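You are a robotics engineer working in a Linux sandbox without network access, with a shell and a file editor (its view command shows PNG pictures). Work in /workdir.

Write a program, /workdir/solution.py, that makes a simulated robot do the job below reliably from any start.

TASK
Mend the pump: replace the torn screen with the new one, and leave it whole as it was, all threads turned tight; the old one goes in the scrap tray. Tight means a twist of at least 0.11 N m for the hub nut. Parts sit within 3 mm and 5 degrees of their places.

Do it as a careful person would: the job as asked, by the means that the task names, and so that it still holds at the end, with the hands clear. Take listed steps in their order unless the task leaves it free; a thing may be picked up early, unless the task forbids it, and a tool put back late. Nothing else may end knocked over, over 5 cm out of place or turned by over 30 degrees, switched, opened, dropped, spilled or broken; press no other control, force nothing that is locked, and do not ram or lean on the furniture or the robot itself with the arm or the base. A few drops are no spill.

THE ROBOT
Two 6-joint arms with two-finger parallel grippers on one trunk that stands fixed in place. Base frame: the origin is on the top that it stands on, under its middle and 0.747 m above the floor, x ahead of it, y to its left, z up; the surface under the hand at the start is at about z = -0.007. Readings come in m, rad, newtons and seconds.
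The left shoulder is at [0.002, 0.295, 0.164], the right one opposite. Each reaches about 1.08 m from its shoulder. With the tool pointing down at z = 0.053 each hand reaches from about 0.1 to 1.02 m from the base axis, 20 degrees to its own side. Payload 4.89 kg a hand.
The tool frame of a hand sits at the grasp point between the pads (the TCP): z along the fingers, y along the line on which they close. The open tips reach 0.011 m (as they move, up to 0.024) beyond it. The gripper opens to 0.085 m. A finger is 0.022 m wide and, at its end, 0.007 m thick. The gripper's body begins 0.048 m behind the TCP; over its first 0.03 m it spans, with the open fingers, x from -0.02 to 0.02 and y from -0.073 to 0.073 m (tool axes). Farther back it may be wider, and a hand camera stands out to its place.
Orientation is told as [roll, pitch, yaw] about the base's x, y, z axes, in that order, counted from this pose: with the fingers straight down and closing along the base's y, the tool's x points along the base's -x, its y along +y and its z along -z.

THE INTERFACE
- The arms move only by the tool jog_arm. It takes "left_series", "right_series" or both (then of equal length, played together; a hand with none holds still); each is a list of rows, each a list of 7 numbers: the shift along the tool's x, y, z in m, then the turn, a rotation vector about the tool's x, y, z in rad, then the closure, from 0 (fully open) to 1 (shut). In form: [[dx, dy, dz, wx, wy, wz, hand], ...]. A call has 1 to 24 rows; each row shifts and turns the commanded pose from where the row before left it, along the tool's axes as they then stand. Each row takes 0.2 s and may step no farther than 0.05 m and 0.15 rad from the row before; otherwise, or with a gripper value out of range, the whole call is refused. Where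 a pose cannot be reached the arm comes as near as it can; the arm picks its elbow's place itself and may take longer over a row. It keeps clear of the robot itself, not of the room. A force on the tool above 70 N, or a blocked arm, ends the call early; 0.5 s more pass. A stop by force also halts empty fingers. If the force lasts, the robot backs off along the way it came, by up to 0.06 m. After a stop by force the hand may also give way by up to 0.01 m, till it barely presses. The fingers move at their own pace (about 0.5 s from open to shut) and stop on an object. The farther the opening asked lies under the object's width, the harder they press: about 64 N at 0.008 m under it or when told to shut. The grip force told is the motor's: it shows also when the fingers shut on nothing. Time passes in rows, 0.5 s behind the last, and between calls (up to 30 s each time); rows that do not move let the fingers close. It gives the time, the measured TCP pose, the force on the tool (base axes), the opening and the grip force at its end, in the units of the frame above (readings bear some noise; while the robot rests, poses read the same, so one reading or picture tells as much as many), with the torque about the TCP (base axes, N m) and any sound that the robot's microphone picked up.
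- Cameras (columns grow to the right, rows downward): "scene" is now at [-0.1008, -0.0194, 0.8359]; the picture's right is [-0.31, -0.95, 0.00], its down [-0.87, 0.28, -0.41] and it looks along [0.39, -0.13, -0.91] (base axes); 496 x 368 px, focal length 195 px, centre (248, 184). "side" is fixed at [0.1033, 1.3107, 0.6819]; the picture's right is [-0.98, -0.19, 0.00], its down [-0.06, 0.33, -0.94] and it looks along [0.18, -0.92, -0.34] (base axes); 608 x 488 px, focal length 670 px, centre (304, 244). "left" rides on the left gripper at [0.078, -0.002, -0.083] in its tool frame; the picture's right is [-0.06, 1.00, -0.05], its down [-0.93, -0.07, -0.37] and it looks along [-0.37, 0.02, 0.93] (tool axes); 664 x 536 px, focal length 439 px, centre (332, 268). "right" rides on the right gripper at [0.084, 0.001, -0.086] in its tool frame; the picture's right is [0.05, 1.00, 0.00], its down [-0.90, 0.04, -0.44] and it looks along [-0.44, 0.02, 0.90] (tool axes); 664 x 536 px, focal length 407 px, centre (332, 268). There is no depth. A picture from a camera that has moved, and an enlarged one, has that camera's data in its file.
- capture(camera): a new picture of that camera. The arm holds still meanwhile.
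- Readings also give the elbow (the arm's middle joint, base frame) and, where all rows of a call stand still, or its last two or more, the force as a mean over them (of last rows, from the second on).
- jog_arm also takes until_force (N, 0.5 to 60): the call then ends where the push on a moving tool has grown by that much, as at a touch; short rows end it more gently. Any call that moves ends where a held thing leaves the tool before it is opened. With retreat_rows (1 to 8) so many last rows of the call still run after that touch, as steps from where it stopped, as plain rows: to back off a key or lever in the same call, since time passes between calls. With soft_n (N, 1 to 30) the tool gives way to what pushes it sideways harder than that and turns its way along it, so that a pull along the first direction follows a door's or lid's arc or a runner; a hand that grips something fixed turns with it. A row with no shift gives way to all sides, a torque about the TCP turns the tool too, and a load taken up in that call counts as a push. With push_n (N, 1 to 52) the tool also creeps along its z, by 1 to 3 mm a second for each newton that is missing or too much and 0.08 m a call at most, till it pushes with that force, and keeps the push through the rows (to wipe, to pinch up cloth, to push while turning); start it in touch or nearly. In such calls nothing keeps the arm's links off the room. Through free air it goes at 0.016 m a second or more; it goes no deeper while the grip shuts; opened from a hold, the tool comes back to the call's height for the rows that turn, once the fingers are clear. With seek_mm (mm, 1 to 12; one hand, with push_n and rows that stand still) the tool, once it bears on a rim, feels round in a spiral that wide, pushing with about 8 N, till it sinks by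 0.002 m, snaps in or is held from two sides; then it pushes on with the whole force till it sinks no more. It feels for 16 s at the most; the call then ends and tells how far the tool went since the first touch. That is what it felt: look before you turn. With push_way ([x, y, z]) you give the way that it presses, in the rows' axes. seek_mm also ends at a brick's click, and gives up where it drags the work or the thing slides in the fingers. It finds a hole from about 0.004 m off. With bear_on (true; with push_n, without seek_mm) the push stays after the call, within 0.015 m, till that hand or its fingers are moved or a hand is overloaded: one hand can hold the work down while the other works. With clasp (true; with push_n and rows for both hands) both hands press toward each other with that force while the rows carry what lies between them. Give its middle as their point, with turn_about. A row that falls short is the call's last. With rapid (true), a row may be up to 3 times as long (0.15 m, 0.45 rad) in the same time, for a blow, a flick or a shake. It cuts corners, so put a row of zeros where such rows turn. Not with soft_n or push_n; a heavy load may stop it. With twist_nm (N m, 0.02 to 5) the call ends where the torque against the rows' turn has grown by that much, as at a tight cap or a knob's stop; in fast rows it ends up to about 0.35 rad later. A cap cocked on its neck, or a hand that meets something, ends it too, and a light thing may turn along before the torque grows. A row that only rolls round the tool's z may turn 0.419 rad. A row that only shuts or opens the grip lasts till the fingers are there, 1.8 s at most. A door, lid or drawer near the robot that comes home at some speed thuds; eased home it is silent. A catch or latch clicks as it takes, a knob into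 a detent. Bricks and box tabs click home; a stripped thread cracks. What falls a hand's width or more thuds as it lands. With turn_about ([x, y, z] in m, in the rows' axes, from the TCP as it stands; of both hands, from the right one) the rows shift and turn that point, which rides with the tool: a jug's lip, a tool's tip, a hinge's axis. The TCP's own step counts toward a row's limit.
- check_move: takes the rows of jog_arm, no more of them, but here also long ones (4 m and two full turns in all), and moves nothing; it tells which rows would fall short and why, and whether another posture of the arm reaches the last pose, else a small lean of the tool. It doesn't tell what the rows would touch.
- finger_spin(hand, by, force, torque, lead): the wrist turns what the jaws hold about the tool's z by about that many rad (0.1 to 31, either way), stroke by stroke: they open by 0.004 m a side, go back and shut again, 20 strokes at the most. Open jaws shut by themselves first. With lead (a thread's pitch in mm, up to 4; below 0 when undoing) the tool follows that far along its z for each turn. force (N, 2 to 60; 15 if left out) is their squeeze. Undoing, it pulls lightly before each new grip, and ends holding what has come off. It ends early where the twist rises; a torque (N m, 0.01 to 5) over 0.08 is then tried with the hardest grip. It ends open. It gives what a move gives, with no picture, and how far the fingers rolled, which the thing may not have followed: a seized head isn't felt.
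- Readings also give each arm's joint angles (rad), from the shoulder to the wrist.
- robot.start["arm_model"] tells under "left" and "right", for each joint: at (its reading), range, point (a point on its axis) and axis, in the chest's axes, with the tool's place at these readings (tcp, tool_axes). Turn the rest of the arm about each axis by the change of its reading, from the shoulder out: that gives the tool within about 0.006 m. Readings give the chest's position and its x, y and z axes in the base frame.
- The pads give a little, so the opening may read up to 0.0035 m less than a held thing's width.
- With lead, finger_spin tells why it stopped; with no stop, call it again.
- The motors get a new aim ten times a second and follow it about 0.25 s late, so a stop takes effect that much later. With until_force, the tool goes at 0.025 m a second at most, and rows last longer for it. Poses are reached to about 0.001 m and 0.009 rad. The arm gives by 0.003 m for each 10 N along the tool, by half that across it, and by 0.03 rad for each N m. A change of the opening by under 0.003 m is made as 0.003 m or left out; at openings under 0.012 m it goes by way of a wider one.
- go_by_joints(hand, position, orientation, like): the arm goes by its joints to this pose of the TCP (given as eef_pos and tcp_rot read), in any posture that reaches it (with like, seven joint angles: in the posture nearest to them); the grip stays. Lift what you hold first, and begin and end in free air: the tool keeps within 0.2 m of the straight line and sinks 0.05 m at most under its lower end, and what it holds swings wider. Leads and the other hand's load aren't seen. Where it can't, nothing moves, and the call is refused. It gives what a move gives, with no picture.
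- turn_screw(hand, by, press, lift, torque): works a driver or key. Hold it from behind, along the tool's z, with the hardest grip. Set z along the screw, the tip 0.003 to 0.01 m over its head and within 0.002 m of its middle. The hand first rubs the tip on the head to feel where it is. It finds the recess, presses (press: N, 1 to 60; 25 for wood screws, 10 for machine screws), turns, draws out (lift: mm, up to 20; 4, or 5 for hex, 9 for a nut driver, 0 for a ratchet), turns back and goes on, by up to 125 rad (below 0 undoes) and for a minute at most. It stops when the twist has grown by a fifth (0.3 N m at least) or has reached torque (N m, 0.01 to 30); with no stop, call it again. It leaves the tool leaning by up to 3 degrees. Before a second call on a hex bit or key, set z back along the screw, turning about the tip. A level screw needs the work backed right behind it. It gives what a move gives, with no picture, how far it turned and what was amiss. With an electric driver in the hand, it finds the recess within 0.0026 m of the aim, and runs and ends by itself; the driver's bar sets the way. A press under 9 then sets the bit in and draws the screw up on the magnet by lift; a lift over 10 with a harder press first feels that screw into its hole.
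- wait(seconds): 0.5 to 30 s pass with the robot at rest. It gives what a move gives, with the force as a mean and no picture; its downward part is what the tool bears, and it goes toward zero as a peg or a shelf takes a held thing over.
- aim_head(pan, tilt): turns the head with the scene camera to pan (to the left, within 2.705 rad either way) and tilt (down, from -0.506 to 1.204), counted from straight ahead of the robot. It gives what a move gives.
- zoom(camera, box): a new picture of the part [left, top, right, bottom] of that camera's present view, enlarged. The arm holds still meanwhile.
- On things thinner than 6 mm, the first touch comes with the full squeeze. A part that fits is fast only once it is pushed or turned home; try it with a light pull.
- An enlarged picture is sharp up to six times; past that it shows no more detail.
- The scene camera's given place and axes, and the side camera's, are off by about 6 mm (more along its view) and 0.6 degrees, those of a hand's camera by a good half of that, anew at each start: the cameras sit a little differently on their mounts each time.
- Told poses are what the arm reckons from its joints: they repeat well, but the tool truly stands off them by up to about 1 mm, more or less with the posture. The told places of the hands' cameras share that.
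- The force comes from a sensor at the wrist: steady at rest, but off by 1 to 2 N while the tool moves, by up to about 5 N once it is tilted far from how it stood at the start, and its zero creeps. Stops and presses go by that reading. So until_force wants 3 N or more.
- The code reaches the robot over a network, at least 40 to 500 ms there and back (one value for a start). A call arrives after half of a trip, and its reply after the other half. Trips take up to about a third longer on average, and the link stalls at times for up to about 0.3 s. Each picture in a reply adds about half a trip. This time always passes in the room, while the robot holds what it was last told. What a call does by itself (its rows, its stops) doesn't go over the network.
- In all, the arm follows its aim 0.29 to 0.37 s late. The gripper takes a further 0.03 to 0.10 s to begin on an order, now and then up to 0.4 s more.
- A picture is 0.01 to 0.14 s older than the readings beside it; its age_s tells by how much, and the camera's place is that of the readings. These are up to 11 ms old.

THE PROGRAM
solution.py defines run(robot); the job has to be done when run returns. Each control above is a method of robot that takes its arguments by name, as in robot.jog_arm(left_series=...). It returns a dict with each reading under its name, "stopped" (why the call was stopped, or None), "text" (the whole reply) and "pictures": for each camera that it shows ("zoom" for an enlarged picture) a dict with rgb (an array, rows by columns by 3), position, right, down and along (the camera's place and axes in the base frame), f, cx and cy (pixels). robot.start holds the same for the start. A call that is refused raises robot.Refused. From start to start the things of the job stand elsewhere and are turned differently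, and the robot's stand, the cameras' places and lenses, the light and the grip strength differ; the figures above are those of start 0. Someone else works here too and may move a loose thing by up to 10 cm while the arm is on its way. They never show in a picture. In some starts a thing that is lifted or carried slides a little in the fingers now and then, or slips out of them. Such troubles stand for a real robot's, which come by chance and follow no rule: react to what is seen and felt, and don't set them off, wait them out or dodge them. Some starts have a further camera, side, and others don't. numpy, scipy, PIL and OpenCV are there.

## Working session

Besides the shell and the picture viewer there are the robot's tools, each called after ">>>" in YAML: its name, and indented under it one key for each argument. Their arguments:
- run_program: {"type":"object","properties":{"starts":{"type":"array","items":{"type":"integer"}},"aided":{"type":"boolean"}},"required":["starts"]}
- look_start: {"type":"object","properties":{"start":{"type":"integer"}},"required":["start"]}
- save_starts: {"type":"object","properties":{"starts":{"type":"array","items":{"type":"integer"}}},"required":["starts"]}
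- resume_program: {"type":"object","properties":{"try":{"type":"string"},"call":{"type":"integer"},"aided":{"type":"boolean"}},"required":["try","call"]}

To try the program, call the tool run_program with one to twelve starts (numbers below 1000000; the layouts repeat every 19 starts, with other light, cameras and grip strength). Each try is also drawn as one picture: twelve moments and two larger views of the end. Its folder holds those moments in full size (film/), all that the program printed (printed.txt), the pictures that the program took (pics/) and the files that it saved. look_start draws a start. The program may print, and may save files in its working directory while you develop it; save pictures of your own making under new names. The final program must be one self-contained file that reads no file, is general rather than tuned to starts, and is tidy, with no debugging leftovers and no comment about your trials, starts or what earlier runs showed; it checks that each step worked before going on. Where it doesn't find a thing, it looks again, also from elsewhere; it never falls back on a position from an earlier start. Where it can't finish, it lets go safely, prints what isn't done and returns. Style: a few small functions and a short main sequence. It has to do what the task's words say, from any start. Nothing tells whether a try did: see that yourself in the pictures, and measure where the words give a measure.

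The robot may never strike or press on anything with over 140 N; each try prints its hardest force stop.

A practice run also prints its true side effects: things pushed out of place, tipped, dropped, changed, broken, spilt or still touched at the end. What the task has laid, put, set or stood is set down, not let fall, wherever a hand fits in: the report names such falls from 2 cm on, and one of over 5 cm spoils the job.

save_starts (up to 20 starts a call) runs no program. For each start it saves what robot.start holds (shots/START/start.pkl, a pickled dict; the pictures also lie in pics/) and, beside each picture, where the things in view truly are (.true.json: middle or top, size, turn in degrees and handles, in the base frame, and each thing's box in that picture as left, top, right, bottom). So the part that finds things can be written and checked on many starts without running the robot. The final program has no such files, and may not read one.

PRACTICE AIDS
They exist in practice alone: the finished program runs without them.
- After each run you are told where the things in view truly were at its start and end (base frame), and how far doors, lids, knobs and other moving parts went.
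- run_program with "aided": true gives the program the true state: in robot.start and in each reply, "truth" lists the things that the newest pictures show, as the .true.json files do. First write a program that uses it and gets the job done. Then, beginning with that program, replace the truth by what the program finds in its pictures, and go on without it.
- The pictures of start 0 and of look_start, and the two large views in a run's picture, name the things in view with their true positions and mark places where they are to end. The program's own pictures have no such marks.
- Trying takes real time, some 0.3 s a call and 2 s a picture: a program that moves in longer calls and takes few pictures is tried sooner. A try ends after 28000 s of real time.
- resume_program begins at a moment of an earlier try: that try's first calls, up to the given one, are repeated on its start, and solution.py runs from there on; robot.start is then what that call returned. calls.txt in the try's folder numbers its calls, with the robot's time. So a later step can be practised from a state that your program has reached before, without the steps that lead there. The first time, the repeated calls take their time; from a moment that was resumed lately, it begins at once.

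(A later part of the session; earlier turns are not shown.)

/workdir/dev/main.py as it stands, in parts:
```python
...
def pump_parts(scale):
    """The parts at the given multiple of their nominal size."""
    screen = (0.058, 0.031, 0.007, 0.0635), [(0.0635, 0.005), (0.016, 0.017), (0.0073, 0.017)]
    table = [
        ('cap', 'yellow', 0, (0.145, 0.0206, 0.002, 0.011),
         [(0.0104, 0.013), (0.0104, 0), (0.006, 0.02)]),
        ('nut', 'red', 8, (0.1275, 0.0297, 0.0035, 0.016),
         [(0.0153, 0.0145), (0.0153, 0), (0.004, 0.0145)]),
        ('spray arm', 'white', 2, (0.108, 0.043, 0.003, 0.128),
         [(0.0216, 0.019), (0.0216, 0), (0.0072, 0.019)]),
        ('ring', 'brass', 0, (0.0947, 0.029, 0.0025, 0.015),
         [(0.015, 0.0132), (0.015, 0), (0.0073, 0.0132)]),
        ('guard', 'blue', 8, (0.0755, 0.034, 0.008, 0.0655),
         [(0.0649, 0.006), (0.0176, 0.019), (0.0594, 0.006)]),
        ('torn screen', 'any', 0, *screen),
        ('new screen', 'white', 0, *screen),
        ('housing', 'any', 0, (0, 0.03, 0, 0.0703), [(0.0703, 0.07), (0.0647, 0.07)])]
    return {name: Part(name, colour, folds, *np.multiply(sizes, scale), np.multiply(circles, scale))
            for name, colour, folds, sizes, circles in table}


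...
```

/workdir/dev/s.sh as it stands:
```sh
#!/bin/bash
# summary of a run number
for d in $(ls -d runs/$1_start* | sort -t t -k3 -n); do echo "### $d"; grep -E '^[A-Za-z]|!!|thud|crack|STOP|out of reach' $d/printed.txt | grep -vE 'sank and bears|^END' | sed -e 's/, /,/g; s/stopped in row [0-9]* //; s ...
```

```bash
cd /workdir && dev/s.sh 021 170; grep -h HOLD runs/021*/printed.txt | sed 's/spray arm/arm/; s/new screen/screen/' | awk '{a[$2]=a[$2]" "$3$4} END{for(k in a) print k,a[k]}'
```

```text
### runs/021_start1
   !! SLID 97 cap [  0.3   0.6 -47.4   0. ] ([0.36,0.26,0.01],163.0,0,-0.002) tcp z 0.0719
   !! SLID 121 nut [ 0.8  1.  -2.3  0. ] ([0.275,0.005,0.153],-92.0,0,0.145) tcp z 0.1731
   !! SLID 148 nut [  1.4  -0.6 -46.1   0. ] ([0.372,0.369,0.006],13.0,0,-0.002) tcp z 0.0722
   !! SLID 166 spray arm [ -0.1  -0.1 -46.1   0. ] ([0.351,0.541,0.009],-117.0,0,-0.002) tcp z 0.0723
   !! SLID 186 ring [  0.7  -0.1 -48.2  -1. ] ([0.422,0.179,0.006],160.0,0,-0.002) tcp z 0.0723
   !! SLID 208 guard [ -0.7  -0.4 -40.4   0. ] ([0.419,-0.45,0.009],-163.0,0,-0.002) tcp z 0.0744
   !! SLID 234 torn screen [ -1.1   0.2 -43.    0. ] ([0.124,0.187,0.012],-172.0,0,0.002) tcp z 0.0791
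   !! MOVED 255 new screen [0.203,-0.276,0.008] -> [0.182,-0.227,0.008] -150.0 0
   !! MOVED 256 new screen [0.182,-0.227,0.008] -> [0.174,-0.21,0.008] -150.0 0
new screen: the jaws did not shut on the new screen
   !! SLID 291 new screen [  -0.7    2.2 -127.4    0. ] ([0.275,0.005,0.073],34.0,0,0.064) tcp z 0.2248
   !! SLID 314 guard [  -0.2    1.1 -105.8    0. ] ([0.275,0.005,0.093],128.0,0,0.083) tcp z 0.2234
   !! SLID 344 ring [  0.8   0.2 -92.    0. ] ([0.276,0.004,0.111],131.0,0,0.104) tcp z 0.2219
   !! SLID 366 spray arm [  0.4  -0.4 -75.6   0. ] ([0.275,0.004,0.129],124.0,0,0.119) tcp z 0.2213
   !! SLID 390 nut [ -0.2   0.3 -44.3   0. ] ([0.275,0.005,0.157],-22.0,0,0.149) tcp z 0.2212
   !! SLID 491 nut [ -0.7  -8.7 -52.8   0. ] ([0.275,0.005,0.149],70.0,0,0.141) tcp z 0.2216
   | 493 left hand out of reach, (row 1: joint 6 at its end (1 is at the shoulder); short by 0.01 m and 0.07 rad)
nut: the left hand cannot reach its goal
   !! SLID 516 nut [  0.3   0.1 -54.    0. ] ([0.275,0.005,0.149],70.0,0,0.141) tcp z 0.2228
   !! SLID 544 cap [ -0.7   0.4 -34.    0. ] ([0.275,0.005,0.173],129.0,0,0.161) tcp z 0.2211
The pump is mended.
FINAL housing moved 1.0 mm 0 deg; cap(1,0.1,1,0) nut(1,0.6,-58,0) spray arm(1,0.4,-4,0) ring(2,0.2,3,0) guard(1,0.7,0,0) new screen(1,1.2,-94,0)
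### runs/021_start3
   !! SLID 102 cap [  1.3   0.2 -46.9   0. ] ([0.421,0.28,0.01],-34.0,0,0.0) tcp z 0.074
   !! SLID 143 nut [-1.1 -1.1 -2.2  0. ] ([0.18,0.167,0.136],-114.0,0,0.129) tcp z 0.1584
   !! SLID 173 nut [  0.5   0.5 -44.7   0. ] ([0.4,-0.25,0.007],-131.0,0,0.0) tcp z 0.0741
   !! SLID 192 spray arm [  0.8   0.1 -47.8   0. ] ([0.5,-0.34,0.009],-169.0,0,0.0) tcp z 0.0738
   !! SLID 210 ring [  1.7  -0.1 -48.4   0. ] ([0.521,-0.199,0.006],-133.0,0,0.0) tcp z 0.0739
   !! SLID 229 guard [ -0.4  -0.2 -41.7   0. ] ([0.261,-0.249,0.009],18.0,0,0.0) tcp z 0.0761
   !! SLID 251 torn screen [  1.9  -0.2 -46.3   0. ] ([0.332,-0.034,0.012],-37.0,0,0.004) tcp z 0.0815
   !! SLID 282 new screen [   0.6   -0.8 -111.4    0. ] ([0.18,0.167,0.066],47.0,0,0.057) tcp z 0.2023
   !! MOVED 296 filter guard [0.261,-0.249,0.009] -> [0.225,-0.287,0.009] 19.0 0
guard: the jaws did not shut on the guard
   !! SLID 334 guard [  0.6  -0.8 -94.1   0. ] ([0.18,0.167,0.083],-76.0,0,0.074) tcp z 0.2025
   !! SLID 360 ring [  1.    0.7 -79.7   0. ] ([0.18,0.168,0.099],-79.0,0,0.093) tcp z 0.1997
   !! SLID 381 spray arm [ -0.8   0.  -66.6   0. ] ([0.18,0.167,0.115],-77.0,0,0.106) tcp z 0.1998
   !! SLID 404 nut [  1.1  -0.2 -39.7   0. ] ([0.18,0.167,0.14],-67.0,0,0.133) tcp z 0.1998
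   !! SLID 416 nut [-2.2 -1.1  0.4  0. ] ([0.18,0.167,0.14],111.0,0,0.133) tcp z 0.16
   !! SLID 506 nut [  0.2   1.  -49.3   0. ] ([0.18,0.167,0.132],-141.0,0,0.125) tcp z 0.2013
   !! SLID 536 cap [  0.1  -0.1 -32.2   0. ] ([0.18,0.167,0.152],-97.0,0,0.142) tcp z 0.2003
The pump is mended.
FINAL housing moved 0.0 mm 0 deg; cap(1,-0.2,-21,0) nut(1,-0.0,-65,0) spray arm(1,0.1,-1,0) ring(1,0.1,-3,0) guard(1,-0.0,0,0) new screen(1,0.1,123,0)
### runs/021_start7
   !! SLID 99 cap [  1.    0.2 -48.1   0. ] ([0.441,0.279,0.009],-61.0,0,-0.002) tcp z 0.0717
   !! SLID 147 nut [ 0.8 -0.5 -2.7  1. ] ([0.223,0.155,0.159],-30.0,1,0.151) tcp z 0.1805
   !! SLID 156 nut [  1.6   0.2 -44.4  -1. ] ([0.421,-0.27,0.005],134.0,0,-0.002) tcp z 0.0709
   !! SLID 175 spray arm [  0.4  -0.2 -46.7   0. ] ([0.382,0.57,0.008],26.0,0,-0.002) tcp z 0.0714
   !! SLID 193 ring [  0.5   0.7 -47.9   0. ] ([0.452,0.481,0.005],-31.0,0,-0.002) tcp z 0.0715
   !! SLID 213 guard [  0.8   0.3 -41.9   0. ] ([0.202,0.64,0.008],-25.0,0,-0.002) tcp z 0.0746
   !! SLID 237 torn screen [  0.3   0.4 -41.8   0. ] ([0.234,-0.074,0.011],-7.0,0,0.002) tcp z 0.0788
   !! SLID 268 new screen [   0.8   -0.2 -126.1    0. ] ([0.223,0.154,0.072],39.0,0,0.063) tcp z 0.2228
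   !! SLID 290 guard [-1.000e-01  1.000e-01 -1.056e+02  0.000e+00] ([0.222,0.154,0.092],-99.0,0,0.082) tcp z 0.2229
   !! SLID 314 ring [  1.6   1.1 -91.3   0. ] ([0.223,0.154,0.11],-79.0,0,0.103) tcp z 0.2206
   !! SLID 334 spray arm [  1.4   1.  -74.9   0. ] ([0.223,0.154,0.128],-101.0,0,0.117) tcp z 0.22
   !! SLID 361 nut [  0.1   0.  -42.5   0. ] ([0.223,0.154,0.157],-158.0,0,0.149) tcp z 0.2199
   !! SLID 441 nut [  0.2  -0.  -54.3   0. ] ([0.223,0.154,0.147],-148.0,0,0.139) tcp z 0.2213
   !! SLID 474 cap [  0.1  -1.7 -34.6   0. ] ([0.223,0.154,0.171],-139.0,0,0.16) tcp z 0.2202
The pump is mended.
FINAL housing moved 2.2 mm 1 deg; cap(1,-0.0,-40,0) nut(1,-0.6,-49,0) spray arm(1,-0.9,-2,0) ring(1,-0.2,20,0) guard(1,0.2,0,0) new screen(1,0.6,138,0)
### runs/021_start13
   !! SLID 98 cap [ -0.    0.6 -48.2   0. ] ([0.48,-0.47,0.003],-104.0,0,-0.007) tcp z 0.0659
   !! SLID 136 nut [-0.1  1.6 -2.7  0. ] ([0.282,-0.13,0.135],-104.0,0,0.128) tcp z 0.158
   !! SLID 155 nut [  0.7  -1.6 -43.9   0. ] ([0.391,-0.421,0.0],-23.0,0,-0.007) tcp z 0.0669
   !! SLID 174 spray arm [  2.2  -0.1 -46.6   0. ] ([0.491,-0.55,0.002],164.0,0,-0.007) tcp z 0.0663
   !! SLID 193 ring [  0.5  -0.2 -46.1   0. ] ([0.571,-0.451,0.0],-99.0,0,-0.007) tcp z 0.0664
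   !! SLID 212 guard [  0.3  -0.  -43.2   0. ] ([0.27,-0.521,0.002],-78.0,0,-0.007) tcp z 0.0692
   !! SLID 233 torn screen [2.2 0.6 0.1 0. ] ([0.261,0.179,0.049],-170.0,0,0.04) tcp z 0.0751
   !! SLID 236 torn screen [ -0.5   0.1 -41.5   0. ] ([0.26,0.18,0.006],-170.0,0,-0.003) tcp z 0.0736
   !! SLID 270 new screen [  -1.2    0.2 -118.3    0. ] ([0.282,-0.13,0.061],-107.0,0,0.053) tcp z 0.2026
   !! SLID 293 guard [ -0.2  -0.  -97.6   0. ] ([0.282,-0.13,0.08],1.0,0,0.07) tcp z 0.2023
   !! SLID 318 ring [  0.2  -0.4 -84.5   0. ] ([0.283,-0.13,0.096],-44.0,0,0.089) tcp z 0.1998
   !! SLID 338 spray arm [ -0.3  -0.7 -69.8   0. ] ([0.282,-0.13,0.112],-46.0,0,0.103) tcp z 0.1994
   !! SLID 364 nut [ -0.6  -0.6 -42.2   0. ] ([0.282,-0.13,0.137],-22.0,0,0.129) tcp z 0.1997
   !! SLID 407 nut [-0.9  1.4 -2.2  0. ] ([0.282,-0.13,0.131],32.0,0,0.124) tcp z 0.1537
   !! SLID 462 nut [  0.7  -1.7 -48.1   0. ] ([0.282,-0.13,0.13],-125.0,0,0.123) tcp z 0.2008
   !! SLID 489 cap [  0.6   0.1 -31.9   0. ] ([0.282,-0.13,0.152],-45.0,0,0.142) tcp z 0.1999
The pump is mended.
FINAL housing moved 0.0 mm 0 deg; cap(1,0.2,-1,0) nut(1,0.0,-81,0) spray arm(1,-0.1,-2,0) ring(1,-0.5,0,0) guard(1,0.0,45,0) new screen(1,0.9,-63,0)
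### runs/021_start14
   !! SLID 99 cap [ -0.3  -0.2 -48.2   0. ] ([0.33,0.61,0.01],-5.0,0,0.0) tcp z 0.0736
   !! SLID 151 nut [  0.7  -0.1 -49.5   0. ] ([0.261,0.661,0.007],28.0,0,0.0) tcp z 0.074
   !! SLID 170 spray arm [ -0.   -0.4 -47.    0. ] ([0.451,-0.29,0.01],-161.0,0,0.0) tcp z 0.074
   !! SLID 189 ring [  0.2   0.1 -48.5   0. ] ([0.421,0.621,0.007],-8.0,0,0.0) tcp z 0.0744
   !! SLID 207 guard [ -0.7   0.3 -42.6   0. ] ([0.14,0.66,0.01],-32.0,0,0.0) tcp z 0.0764
   !! SLID 224 torn screen [ 3.1 -0.6 -6.9  3. ] ([0.278,0.146,0.305],-87.0,3,0.292) tcp z 0.3345
   !! SLID 228 torn screen [ 0.  -0.   0.4 -3. ] ([0.233,-0.134,0.013],7.0,0,0.004) tcp z 0.0421
   !! SLID 230 torn screen [  0.3   0.2 -37.9   0. ] ([0.233,-0.134,0.013],7.0,0,0.004) tcp z 0.08
   !! SLID 265 new screen [ 1.000e-01  2.000e-01 -1.168e+02  0.000e+00] ([0.278,0.149,0.069],138.0,0,0.06) tcp z 0.2102
   !! SLID 281 guard [ 0.7 -0.5 -2.3  1. ] ([0.279,0.149,0.309],-92.0,1,0.297) tcp z 0.3356
   !! SLID 288 guard [  0.    0.  -95.9  -1. ] ([0.278,0.149,0.088],-92.0,0,0.078) tcp z 0.2105
   !! SLID 313 ring [-0.9 -1.6 -3.4  0. ] ([0.278,0.149,0.104],-82.0,0,0.097) tcp z 0.1271
   !! SLID 314 ring [  0.2   0.3 -80.9   0. ] ([0.278,0.149,0.104],-82.0,0,0.097) tcp z 0.208
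   !! SLID 337 spray arm [  1.1  -1.1 -69.6   0. ] ([0.278,0.148,0.121],-93.0,0,0.111) tcp z 0.2076
   !! SLID 368 nut [ -0.4   0.4 -41.6   0. ] ([0.278,0.149,0.146],-67.0,0,0.139) tcp z 0.2078
   !! SLID 381 nut [-3.7 -0.6  0.1  0. ] ([0.278,0.149,0.145],152.0,0,0.138) tcp z 0.1648
   !! SLID 462 nut [  1.6  -0.3 -50.8   0. ] ([0.278,0.149,0.139],-76.0,0,0.131) tcp z 0.2096
   !! SLID 495 cap [ -0.4   0.1 -31.5   0. ] ([0.278,0.149,0.16],-91.0,0,0.15) tcp z 0.2075
The pump is mended.
FINAL housing moved 0.0 mm 0 deg; cap(1,0.2,1,0) nut(1,0.2,16,0) spray arm(1,0.2,-1,0) ring(1,-0.2,10,0) guard(1,0.5,0,0) new screen(1,0.5,-130,0)
### runs/021_start15
   !! SLID 95 cap [  0.2   0.2 -49.3   0. ] ([0.441,-0.48,0.01],-124.0,0,-0.001) tcp z 0.0735
   !! SLID 110 nut [-2.2  1.3 -0.1  0. ] ([0.314,-0.096,0.151],78.0,0,0.143) tcp z 0.1712
   !! SLID 121 nut [ 0.2 -0.9 -2.2  0. ] ([0.314,-0.096,0.153],-12.0,0,0.145) tcp z 0.1754
   !! SLID 139 nut [-0.1  0.  -2.6  0. ] ([0.314,-0.096,0.156],-147.0,0,0.149) tcp z 0.181
   !! SLID 146 nut [ 0.5 -0.1  2.2  0. ] ([0.313,-0.096,0.311],168.0,0,0.303) tcp z 0.3338
   !! SLID 153 nut [  0.4  -0.8 -43.5   0. ] ([0.35,-0.601,0.007],-54.0,0,-0.001) tcp z 0.0733
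   !! SLID 172 spray arm [  0.4   0.2 -47.1   0. ] ([0.501,-0.63,0.01],136.0,0,-0.001) tcp z 0.0735
   !! SLID 191 ring [  0.9  -0.6 -48.1   0. ] ([0.542,-0.481,0.007],-122.0,0,-0.001) tcp z 0.0734
   !! SLID 209 guard [  0.1  -0.3 -41.6   0. ] ([0.211,-0.651,0.01],-110.0,0,-0.001) tcp z 0.0764
   !! SLID 234 torn screen [  0.7   0.2 -41.9   0. ] ([0.239,0.158,0.013],-124.0,0,0.003) tcp z 0.0798
   !! SLID 269 new screen [  -0.3   -0.6 -126.6    0. ] ([0.313,-0.095,0.074],152.0,0,0.065) tcp z 0.2249
   !! SLID 291 guard [   0.7   -0.9 -105.3    0. ] ([0.313,-0.096,0.095],-63.0,0,0.084) tcp z 0.225
   !! SLID 308 ring [-0.5  0.2 -4.5  1. ] ([0.31,-0.095,0.309],-61.0,1,0.302) tcp z 0.3334
   !! SLID 316 ring [  0.9  -1.8 -84.9  -1. ] ([0.313,-0.096,0.113],-60.0,0,0.105) tcp z 0.2223
   !! SLID 337 spray arm [-0.5 -0.1 -3.4  0. ] ([0.313,-0.096,0.131],-64.0,0,0.12) tcp z 0.1514
   !! SLID 338 spray arm [ -0.6  -2.5 -70.8   0. ] ([0.313,-0.096,0.131],-64.0,0,0.12) tcp z 0.2222
   !! SLID 363 nut [ -0.2   1.9 -45.6   0. ] ([0.313,-0.096,0.157],22.0,0,0.149) tcp z 0.223
   !! SLID 387 nut [-2.4  0.4  1.8  0. ] ([0.313,-0.096,0.154],-57.0,0,0.147) tcp z 0.1729
   !! SLID 446 nut [ -0.1  -0.3 -54.3   0. ] ([0.313,-0.096,0.15],-152.0,0,0.142) tcp z 0.2232
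   !! SLID 474 cap [ -1.3  -0.7 -35.1   0. ] ([0.313,-0.096,0.173],-64.0,0,0.161) tcp z 0.2227
The pump is mended.
FINAL housing moved 1.0 mm 0 deg; cap(1,-0.9,-1,0) nut(1,-0.2,-89,0) spray arm(1,-0.3,-1,0) ring(1,-0.4,3,0) guard(1,0.2,0,0) new screen(1,0.8,-145,0)
### runs/021_start16
   !! SLID 98 cap [  0.4   0.7 -48.4   0. ] ([0.32,0.621,0.001],-66.0,0,-0.009) tcp z 0.0643
   !! SLID 132 nut [ 0.1  0.1 -2.6  0. ] ([0.243,0.114,0.14],144.0,0,0.132) tcp z 0.16
   !! SLID 150 nut [  1.3   0.5 -46.3   0. ] ([0.351,0.531,-0.002],-47.0,0,-0.009) tcp z 0.0643
   !! SLID 168 spray arm [  0.7  -0.4 -46.9   0. ] ([0.431,-0.38,0.001],-174.0,0,-0.009) tcp z 0.0648
   !! SLID 187 ring [  1.8   0.1 -46.4   0. ] ([0.422,0.421,-0.002],-103.0,0,-0.009) tcp z 0.0643
   !! SLID 202 guard [ 0.   0.6 -7.   1. ] ([0.201,0.641,0.038],-115.0,1,0.027) tcp z 0.0699
   !! SLID 205 guard [  0.1  -0.3 -33.9  -1. ] ([0.201,0.641,0.001],-115.0,0,-0.009) tcp z 0.0668
   !! SLID 229 torn screen [  1.1   0.1 -41.2   0. ] ([0.29,-0.164,0.004],-87.0,0,-0.005) tcp z 0.0703
   !! SLID 264 new screen [   1.5    0.2 -119.6    0. ] ([0.244,0.115,0.062],-147.0,0,0.053) tcp z 0.2063
   !! SLID 286 guard [   1.9   -0.5 -101.     0. ] ([0.244,0.115,0.081],-161.0,0,0.071) tcp z 0.2066
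   !! SLID 311 ring [  0.9   0.1 -86.1   0. ] ([0.244,0.115,0.098],-112.0,0,0.091) tcp z 0.2038
   !! SLID 336 spray arm [  0.2   0.2 -73.3   0. ] ([0.244,0.114,0.115],-158.0,0,0.105) tcp z 0.204
   !! SLID 359 nut [-0.5 -0.   3.5  0. ] ([0.242,0.113,0.317],-113.0,0,0.309) tcp z 0.3339
   !! SLID 368 nut [ -0.   -0.1 -44.9   0. ] ([0.243,0.115,0.142],-113.0,0,0.134) tcp z 0.2038
   !! SLID 382 nut [ 2.4 -0.1 -0.3  0. ] ([0.243,0.115,0.141],98.0,0,0.134) tcp z 0.1585
   !! SLID 415 nut [-0.7 -0.8  2.2  0. ] ([0.244,0.115,0.136],-37.0,0,0.128) tcp z 0.1513
   !! SLID 441 nut [ -0.5   1.6 -56.4   0. ] ([0.244,0.115,0.134],174.0,0,0.126) tcp z 0.2057
   !! SLID 470 cap [  1.    0.3 -35.5   0. ] ([0.244,0.115,0.155],-163.0,0,0.145) tcp z 0.2054
The pump is mended.
FINAL housing moved 0.0 mm 1 deg; cap(1,-0.4,-3,0) nut(1,-0.8,-26,0) spray arm(0,-1.0,2,0) ring(1,-0.8,48,0) guard(1,-0.4,-1,0) new screen(1,0.2,13,0)
### runs/021_start17
   !! SLID 98 cap [  0.9   0.8 -47.3   0. ] ([0.42,0.601,0.006],-45.0,0,-0.005) tcp z 0.0685
   !! SLID 156 nut [  2.3  -0.3 -49.2   0. ] ([0.301,0.65,0.002],-24.0,0,-0.005) tcp z 0.0686
   !! SLID 176 spray arm [ -0.2  -0.7 -47.3   0. ] ([0.501,0.67,0.005],-10.0,0,-0.005) tcp z 0.0689
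   !! SLID 189 ring [ 0.9  0.4 -3.   0. ] ([0.368,0.107,0.312],-113.0,0,0.305) tcp z 0.3339
   !! SLID 195 ring [  0.5   0.3 -43.9   0. ] ([0.45,0.4,0.002],-70.0,0,-0.005) tcp z 0.0678
   !! SLID 214 guard [  0.    1.7 -41.3   0. ] ([0.161,0.672,0.005],-59.0,0,-0.005) tcp z 0.071
   !! SLID 239 torn screen [  0.6   1.  -42.4   0. ] ([0.26,0.407,0.008],-77.0,0,-0.001) tcp z 0.0756
   !! SLID 273 new screen [  -0.7    1.1 -124.     0. ] ([0.368,0.107,0.069],137.0,0,0.059) tcp z 0.2178
   !! SLID 298 guard [  -0.4    0.8 -104.7    0. ] ([0.368,0.108,0.089],-117.0,0,0.078) tcp z 0.2184
   !! SLID 315 ring [-1.2  0.5 -3.   0. ] ([0.448,0.4,0.311],-70.0,0,0.303) tcp z 0.3339
   !! SLID 322 ring [  2.6  -0.8 -86.8   0. ] ([0.367,0.107,0.106],-113.0,0,0.099) tcp z 0.2157
   !! SLID 345 spray arm [ -0.4   2.  -74.8   0. ] ([0.368,0.108,0.124],-110.0,0,0.114) tcp z 0.2158
   !! SLID 357 spray arm [ -0.2   0.5 -74.6   0. ] ([0.368,0.108,0.124],-116.0,0,0.114) tcp z 0.2157
   !! SLID 382 nut [ -0.1  -0.7 -42.1   0. ] ([0.368,0.107,0.153],-113.0,0,0.145) tcp z 0.2161
   !! SLID 472 nut [ -0.8   0.1 -52.6   0. ] ([0.368,0.107,0.144],-129.0,0,0.136) tcp z 0.2174
   !! SLID 500 cap [  1.3  -0.4 -36.8   0. ] ([0.368,0.107,0.166],-117.0,0,0.155) tcp z 0.2166
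The pump is mended.
FINAL housing moved 0.0 mm 0 deg; cap(1,-1.0,0,0) nut(1,-0.6,-12,0) spray arm(1,-0.9,1,0) ring(1,-1.2,4,0) guard(1,-0.8,0,0) new screen(1,-0.4,-106,0)
### runs/021_start18
   !! SLID 97 cap [  1.6   0.3 -47.9   0. ] ([0.391,0.5,0.008],0.0,0,-0.002) tcp z 0.0717
   !! SLID 117 nut [ 0.4  2.3 -1.4  0. ] ([0.253,0.06,0.133],48.0,0,0.126) tcp z 0.1545
   !! SLID 155 nut [ 0.2 -2.4 -0.9  1. ] ([0.36,0.299,0.311],1.0,1,0.304) tcp z 0.3334
   !! SLID 159 nut [  1.    0.7 -44.9  -1. ] ([0.361,0.299,0.005],1.0,0,-0.002) tcp z 0.0723
   !! SLID 177 spray arm [  0.2  -0.7 -47.    0. ] ([0.32,0.589,0.007],-7.0,0,-0.002) tcp z 0.0717
   !! SLID 195 ring [ -0.1   0.4 -46.6   0. ] ([0.38,0.399,0.004],-19.0,0,-0.002) tcp z 0.0717
   !! SLID 214 guard [ -0.4  -0.3 -41.6   0. ] ([0.291,0.479,0.007],-8.0,0,-0.002) tcp z 0.0744
   !! SLID 237 torn screen [  0.4   0.2 -44.1   0. ] ([0.264,-0.174,0.01],9.0,0,0.002) tcp z 0.0782
   !! SLID 270 new screen [-1.4  1.3  0.7  4. ] ([0.253,0.06,0.069],-97.0,4,0.055) tcp z 0.0928
   !! SLID 272 new screen [ 0.5 -0.1 -3.3 -4. ] ([0.253,0.06,0.065],-96.0,0,0.056) tcp z 0.0921
   !! SLID 273 new screen [  -5.4    6.8 -110.6    0. ] ([0.253,0.06,0.065],-96.0,0,0.056) tcp z 0.2027
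   !! SLID 296 guard [ -0.6  -1.  -96.3   0. ] ([0.254,0.06,0.082],-75.0,0,0.073) tcp z 0.203
   !! SLID 321 ring [ -1.1  -1.  -82.5   0. ] ([0.254,0.06,0.098],-79.0,0,0.092) tcp z 0.2002
   !! SLID 344 spray arm [ -0.2  -1.1 -68.2   0. ] ([0.254,0.06,0.114],-76.0,0,0.105) tcp z 0.2003
   !! SLID 368 nut [ -1.2  -0.9 -42.    0. ] ([0.253,0.06,0.139],-22.0,0,0.132) tcp z 0.2005
   !! SLID 386 nut [ 0.9  2.4 -0.3  0. ] ([0.253,0.06,0.137],-132.0,0,0.13) tcp z 0.1577
   !! SLID 401 nut [-0.4 -2.3  0.   0. ] ([0.253,0.06,0.134],120.0,0,0.127) tcp z 0.1547
   !! SLID 443 nut [ -0.8   0.9 -49.9   0. ] ([0.253,0.06,0.132],8.0,0,0.125) tcp z 0.2026
   !! SLID 470 cap [  0.6   0.6 -32.4   0. ] ([0.254,0.06,0.153],-75.0,0,0.143) tcp z 0.2007
The pump is mended.
FINAL housing moved 0.0 mm 0 deg; cap(1,-0.1,0,0) nut(1,0.3,83,0) spray arm(0,-0.3,-1,0) ring(0,-0.1,-4,0) guard(0,-0.0,0,0) new screen(1,0.4,-21,0)
### runs/021_start19
   !! SLID 100 cap [  1.3  -0.  -47.5   0. ] ([0.41,-0.4,0.003],156.0,0,-0.007) tcp z 0.0662
   !! SLID 136 nut [-0.4  0.  -2.4  0. ] ([0.293,-0.121,0.132],167.0,0,0.125) tcp z 0.154
   !! SLID 171 nut [  1.   -0.9 -44.2   0. ] ([0.24,-0.671,0.0],102.0,0,-0.007) tcp z 0.0662
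   !! SLID 194 spray arm [  1.8  -0.7 -46.4   0. ] ([0.441,0.29,0.002],-18.0,0,-0.007) tcp z 0.0664
   !! SLID 215 ring [  1.6  -0.5 -48.5   0. ] ([0.402,-0.32,-0.001],-161.0,0,-0.007) tcp z 0.0668
   !! SLID 231 guard [ 0.9 -0.2 -3.   1. ] ([0.11,-0.67,0.307],159.0,1,0.296) tcp z 0.3353
   !! SLID 236 guard [ -0.   -1.3 -38.5  -1. ] ([0.111,-0.671,0.002],159.0,0,-0.007) tcp z 0.0688
   !! SLID 260 torn screen [ -0.2   0.4 -44.7   0. ] ([0.232,0.128,0.005],-171.0,0,-0.003) tcp z 0.0734
   !! SLID 295 new screen [ 8.000e-01 -1.000e-01 -1.139e+02  0.000e+00] ([0.293,-0.121,0.06],-173.0,0,0.051) tcp z 0.199
   !! SLID 318 guard [-0.4  0.7  0.5  3. ] ([0.293,-0.121,0.079],-126.0,3,0.065) tcp z 0.1033
   !! SLID 320 guard [-0.1  0.1 -0.9 -3. ] ([0.293,-0.121,0.078],-126.0,0,0.068) tcp z 0.1032
   !! SLID 321 guard [  0.4   3.7 -96.2   0. ] ([0.293,-0.121,0.078],-126.0,0,0.068) tcp z 0.1994
   !! SLID 347 ring [  1.7  -0.3 -82.8   0. ] ([0.292,-0.121,0.094],-175.0,0,0.087) tcp z 0.1966
   !! SLID 373 spray arm [  0.3  -2.  -68.4   0. ] ([0.293,-0.121,0.11],16.0,0,0.101) tcp z 0.1964
   !! SLID 395 nut [ 0.6 -0.   6.2  0. ] ([0.292,-0.119,0.319],-157.0,0,0.312) tcp z 0.333
   !! SLID 396 nut [-0.6  0.4  4.   0. ] ([0.292,-0.12,0.183],-158.0,0,0.176) tcp z 0.193
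   !! SLID 400 nut [ -0.9  -1.5 -18.1   0. ] ([0.293,-0.121,0.136],-156.0,0,0.129) tcp z 0.1641
   !! SLID 401 nut [  0.1   0.1 -33.4   0. ] ([0.293,-0.121,0.136],-156.0,0,0.129) tcp z 0.1975
   !! SLID 414 nut [-1.  -2.2  0.7  0. ] ([0.287,-0.122,0.136],32.0,0,0.129) tcp z 0.1628
   !! SLID 420 nut [-2.2  0.6 -0.7  0. ] ([0.29,-0.122,0.135],76.0,0,0.127) tcp z 0.1625
   !! SLID 427 nut [-0.1  1.7 -4.1  0. ] ([0.29,-0.122,0.134],121.0,0,0.126) tcp z 0.1656
nut: the jaws lost the nut
   !! SLID 429 nut [ -0.8  -2.1 -30.8   0. ] ([0.29,-0.122,0.134],121.0,0,0.126) tcp z 0.1964
nut: the jaws did not shut on the nut
nut: the jaws did not shut on the nut
nut: the jaws did not shut on the nut
nut: the jaws did not shut on the nut
Stopped because the jaws did not shut on the nut. Not done: screw on the nut,press on the cap.
FINAL housing moved 4.0 mm 42 deg; cap(302,-145.0,-77,0) nut(1,5.5,-105,0) spray arm(1,0.0,145,0) ring(1,-0.7,-48,0) guard(1,-0.5,3,0) new screen(1,-0.0,-45,0)
### runs/021_start27
   !! SLID 101 cap [  1.    0.2 -48.3   0. ] ([0.34,0.62,0.003],-47.0,0,-0.008) tcp z 0.0662
   !! SLID 116 nut [ 2.8 -0.2  0.6  0. ] ([0.423,0.079,0.147],-117.0,0,0.139) tcp z 0.1642
   !! SLID 148 nut [ -0.2   0.1 -49.1   0. ] ([0.21,0.059,0.0],-136.0,0,-0.008) tcp z 0.0663
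   !! SLID 168 spray arm [ -0.3  -0.  -45.1   0. ] ([0.24,0.68,0.003],15.0,0,-0.008) tcp z 0.0661
   !! SLID 187 ring [  0.5  -0.5 -47.    0. ] ([0.35,0.53,-0.001],-63.0,0,-0.008) tcp z 0.0662
   !! SLID 208 guard [  0.7  -0.8 -39.5   0. ] ([0.362,-0.41,0.003],-65.0,0,-0.008) tcp z 0.0682
   !! SLID 232 torn screen [  1.4   0.3 -44.5   0. ] ([0.299,-0.149,0.005],-65.0,0,-0.004) tcp z 0.0728
   !! SLID 266 new screen [ 9.00e-01 -1.00e-01 -1.25e+02  0.00e+00] ([0.424,0.079,0.068],-66.0,0,0.058) tcp z 0.219
   !! SLID 292 guard [   0.8    1.  -107.     0. ] ([0.423,0.079,0.088],-127.0,0,0.077) tcp z 0.2195
   !! SLID 320 ring [  1.3  -1.  -91.9   0. ] ([0.423,0.079,0.106],-127.0,0,0.099) tcp z 0.2174
   !! SLID 343 spray arm [  0.6   1.3 -77.6   0. ] ([0.423,0.079,0.124],-128.0,0,0.114) tcp z 0.2174
   !! SLID 367 nut [  0.2  -0.3 -46.1   0. ] ([0.423,0.079,0.151],-112.0,0,0.143) tcp z 0.2171
   !! SLID 458 nut [ -1.1   0.1 -54.7   0. ] ([0.423,0.079,0.144],-96.0,0,0.136) tcp z 0.219
   !! SLID 488 cap [  0.7  -0.4 -35.1   0. ] ([0.423,0.079,0.168],-125.0,0,0.157) tcp z 0.2172
The pump is mended.
FINAL housing moved 0.0 mm 0 deg; cap(1,0.2,2,0) nut(1,-0.1,31,0) spray arm(1,-0.0,-1,0) ring(1,0.0,0,0) guard(1,-0.3,0,0) new screen(1,0.5,61,0)
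### runs/021_start28
   !! SLID 97 cap [  0.    0.6 -48.2   0. ] ([0.39,-0.51,0.008],-168.0,0,-0.003) tcp z 0.0709
   !! SLID 143 nut [-0.8  0.2  2.2  0. ] ([0.263,-0.115,0.158],-10.0,0,0.15) tcp z 0.1738
   !! SLID 157 nut [  1.4  -0.6 -49.7   0. ] ([0.32,-0.641,0.005],71.0,0,-0.003) tcp z 0.0705
   !! SLID 175 spray arm [  0.7   0.5 -46.3   0. ] ([0.481,-0.63,0.007],154.0,0,-0.003) tcp z 0.0699
   !! SLID 194 ring [  0.7   0.4 -47.2   0. ] ([0.421,-0.41,0.004],-157.0,0,-0.003) tcp z 0.0707
   !! SLID 214 guard [  0.1   0.3 -42.5   0. ] ([0.174,-0.681,0.007],-165.0,0,-0.003) tcp z 0.0733
   !! SLID 239 torn screen [ -0.6  -1.5 -44.1   0. ] ([0.217,0.139,0.01],-149.0,0,0.001) tcp z 0.0773
   !! SLID 273 new screen [ 3.000e-01 -1.000e-01 -1.266e+02  0.000e+00] ([0.263,-0.116,0.073],-121.0,0,0.063) tcp z 0.2248
   !! MOVED 283 filter guard [0.174,-0.681,0.007] -> [0.171,-0.615,0.007] -164.0 0
guard: the jaws did not shut on the guard
   !! SLID 325 guard [  -3.6   -3.  -107.4    0. ] ([0.263,-0.116,0.093],-96.0,0,0.082) tcp z 0.2251
   !! SLID 352 ring [  0.8   0.9 -91.8   0. ] ([0.263,-0.116,0.111],-122.0,0,0.104) tcp z 0.222
   !! SLID 374 spray arm [ -0.2   0.1 -76.2   0. ] ([0.262,-0.116,0.129],-97.0,0,0.119) tcp z 0.2223
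   !! SLID 398 nut [  1.2   0.4 -43.8   0. ] ([0.262,-0.116,0.159],157.0,0,0.151) tcp z 0.2223
   | 505 right hand out of reach, (row 16: joint 6 at its end (1 is at the shoulder); short by 0.001 m and 0.157 rad)
nut: the right hand cannot reach its goal
   !! SLID 507 nut [  0.4  -1.4 -50.4   0. ] ([0.271,-0.13,0.153],145.0,0,0.145) tcp z 0.2224
   !! SLID 575 nut [  0.1  -1.3 -53.2   0. ] ([0.271,-0.131,0.149],139.0,0,0.141) tcp z 0.2228
   !! SLID 607 cap [ -0.8  -0.1 -34.5   0. ] ([0.271,-0.131,0.173],-98.0,0,0.162) tcp z 0.2217
The pump is mended.
FINAL housing moved 17.9 mm 1 deg; cap(1,1.2,-4,0) nut(1,-0.1,-126,0) spray arm(1,-0.0,-1,0) ring(17,0.0,-27,0) guard(1,-0.3,0,0) new screen(1,0.5,-24,0)
guard  0.5(-0.5-0.3j) 0.51(-0.8+0.4j) 0.5(0.6+0.1j) 0.57(-0.5+0.5j) 0.52(0.2+0.1j) 0.49(-0.2+0.1j) 0.52(-0.2-0.1j) 0.540.2j 0.5(-0.8-0j) 0.51(-0.8+0j) 0.57(-0.5-0.4j) 0.53(0.5-0.1j)
cap  0.37(-0.4+0.1j) 0.36(-1+0.7j) 0.54(-0.4-0.6j) 0.39(1.5+0.5j) 0.45(0.3+0.4j) 0.45(-0.1-0.1j) 0.39(0.2+0.1j) 0.4(-0.1+0.1j) 0.39(-0.2+0.1j) 0.39(-1.3+0.3j) 0.44(-1+0j)
screen  0.56(-0.9+0.3j) 0.66(-0.8-0j) 0.58(0.2-0.1j) 0.71(1.9+0.4j) 0.67(-0.4+0.3j) 0.54(-1.1+0.2j) 0.61(-0.7+0.4j) 0.6(-0.3-0.2j) 0.47(-0.9-0.1j) 0.58(0.1-0j) 0.58(1.1+0j) 0.62(0.1-0j)
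nut  0.52(-0.7+0.2j) 0.45(-0.7+0.2j) 0.45(-1.2-0.1j) 0.47(-0.6+0.4j) 0.47(1+0.5j) 0.37(-1.4+0.4j) 0.43(-0.6-0.1j) 0.41(8.7-0j) 0.38(-1+0.2j) 0.45(-0.7-0.3j) 0.47(-1.3+0.1j) 0.46(-1.5+0.1j)
arm  0.52(-0.8-0.1j) 0.59(-0.9+0.2j) 0.5(-0.3-0.1j) 0.6(0.6-0.1j) 0.47(-0.7+0.3j) 0.38(-0.7+0.2j) 0.44(-1.2+0.1j) 0.41(-0.4+0.1j) 0.38(-0.1-0.2j) 0.39(-0.8+0.2j) 0.5(-0.3+0.1j) 0.5(-0.2-0.1j)
ring  0.640.1j 0.67(-0.7+0.1j) 0.61(-0.3-0.5j) 0.42(-2.7+0.5j) 0.53(-0.3+0.3j) 0.36(-2.6+0.1j) 0.55(0.8+0.1j) 0.7(-0.4-0.1j) 0.58(-0.7-0.1j) 0.63(1-0.2j) 0.53(-0.6+0j) 0.6(-0-0.1j)
```

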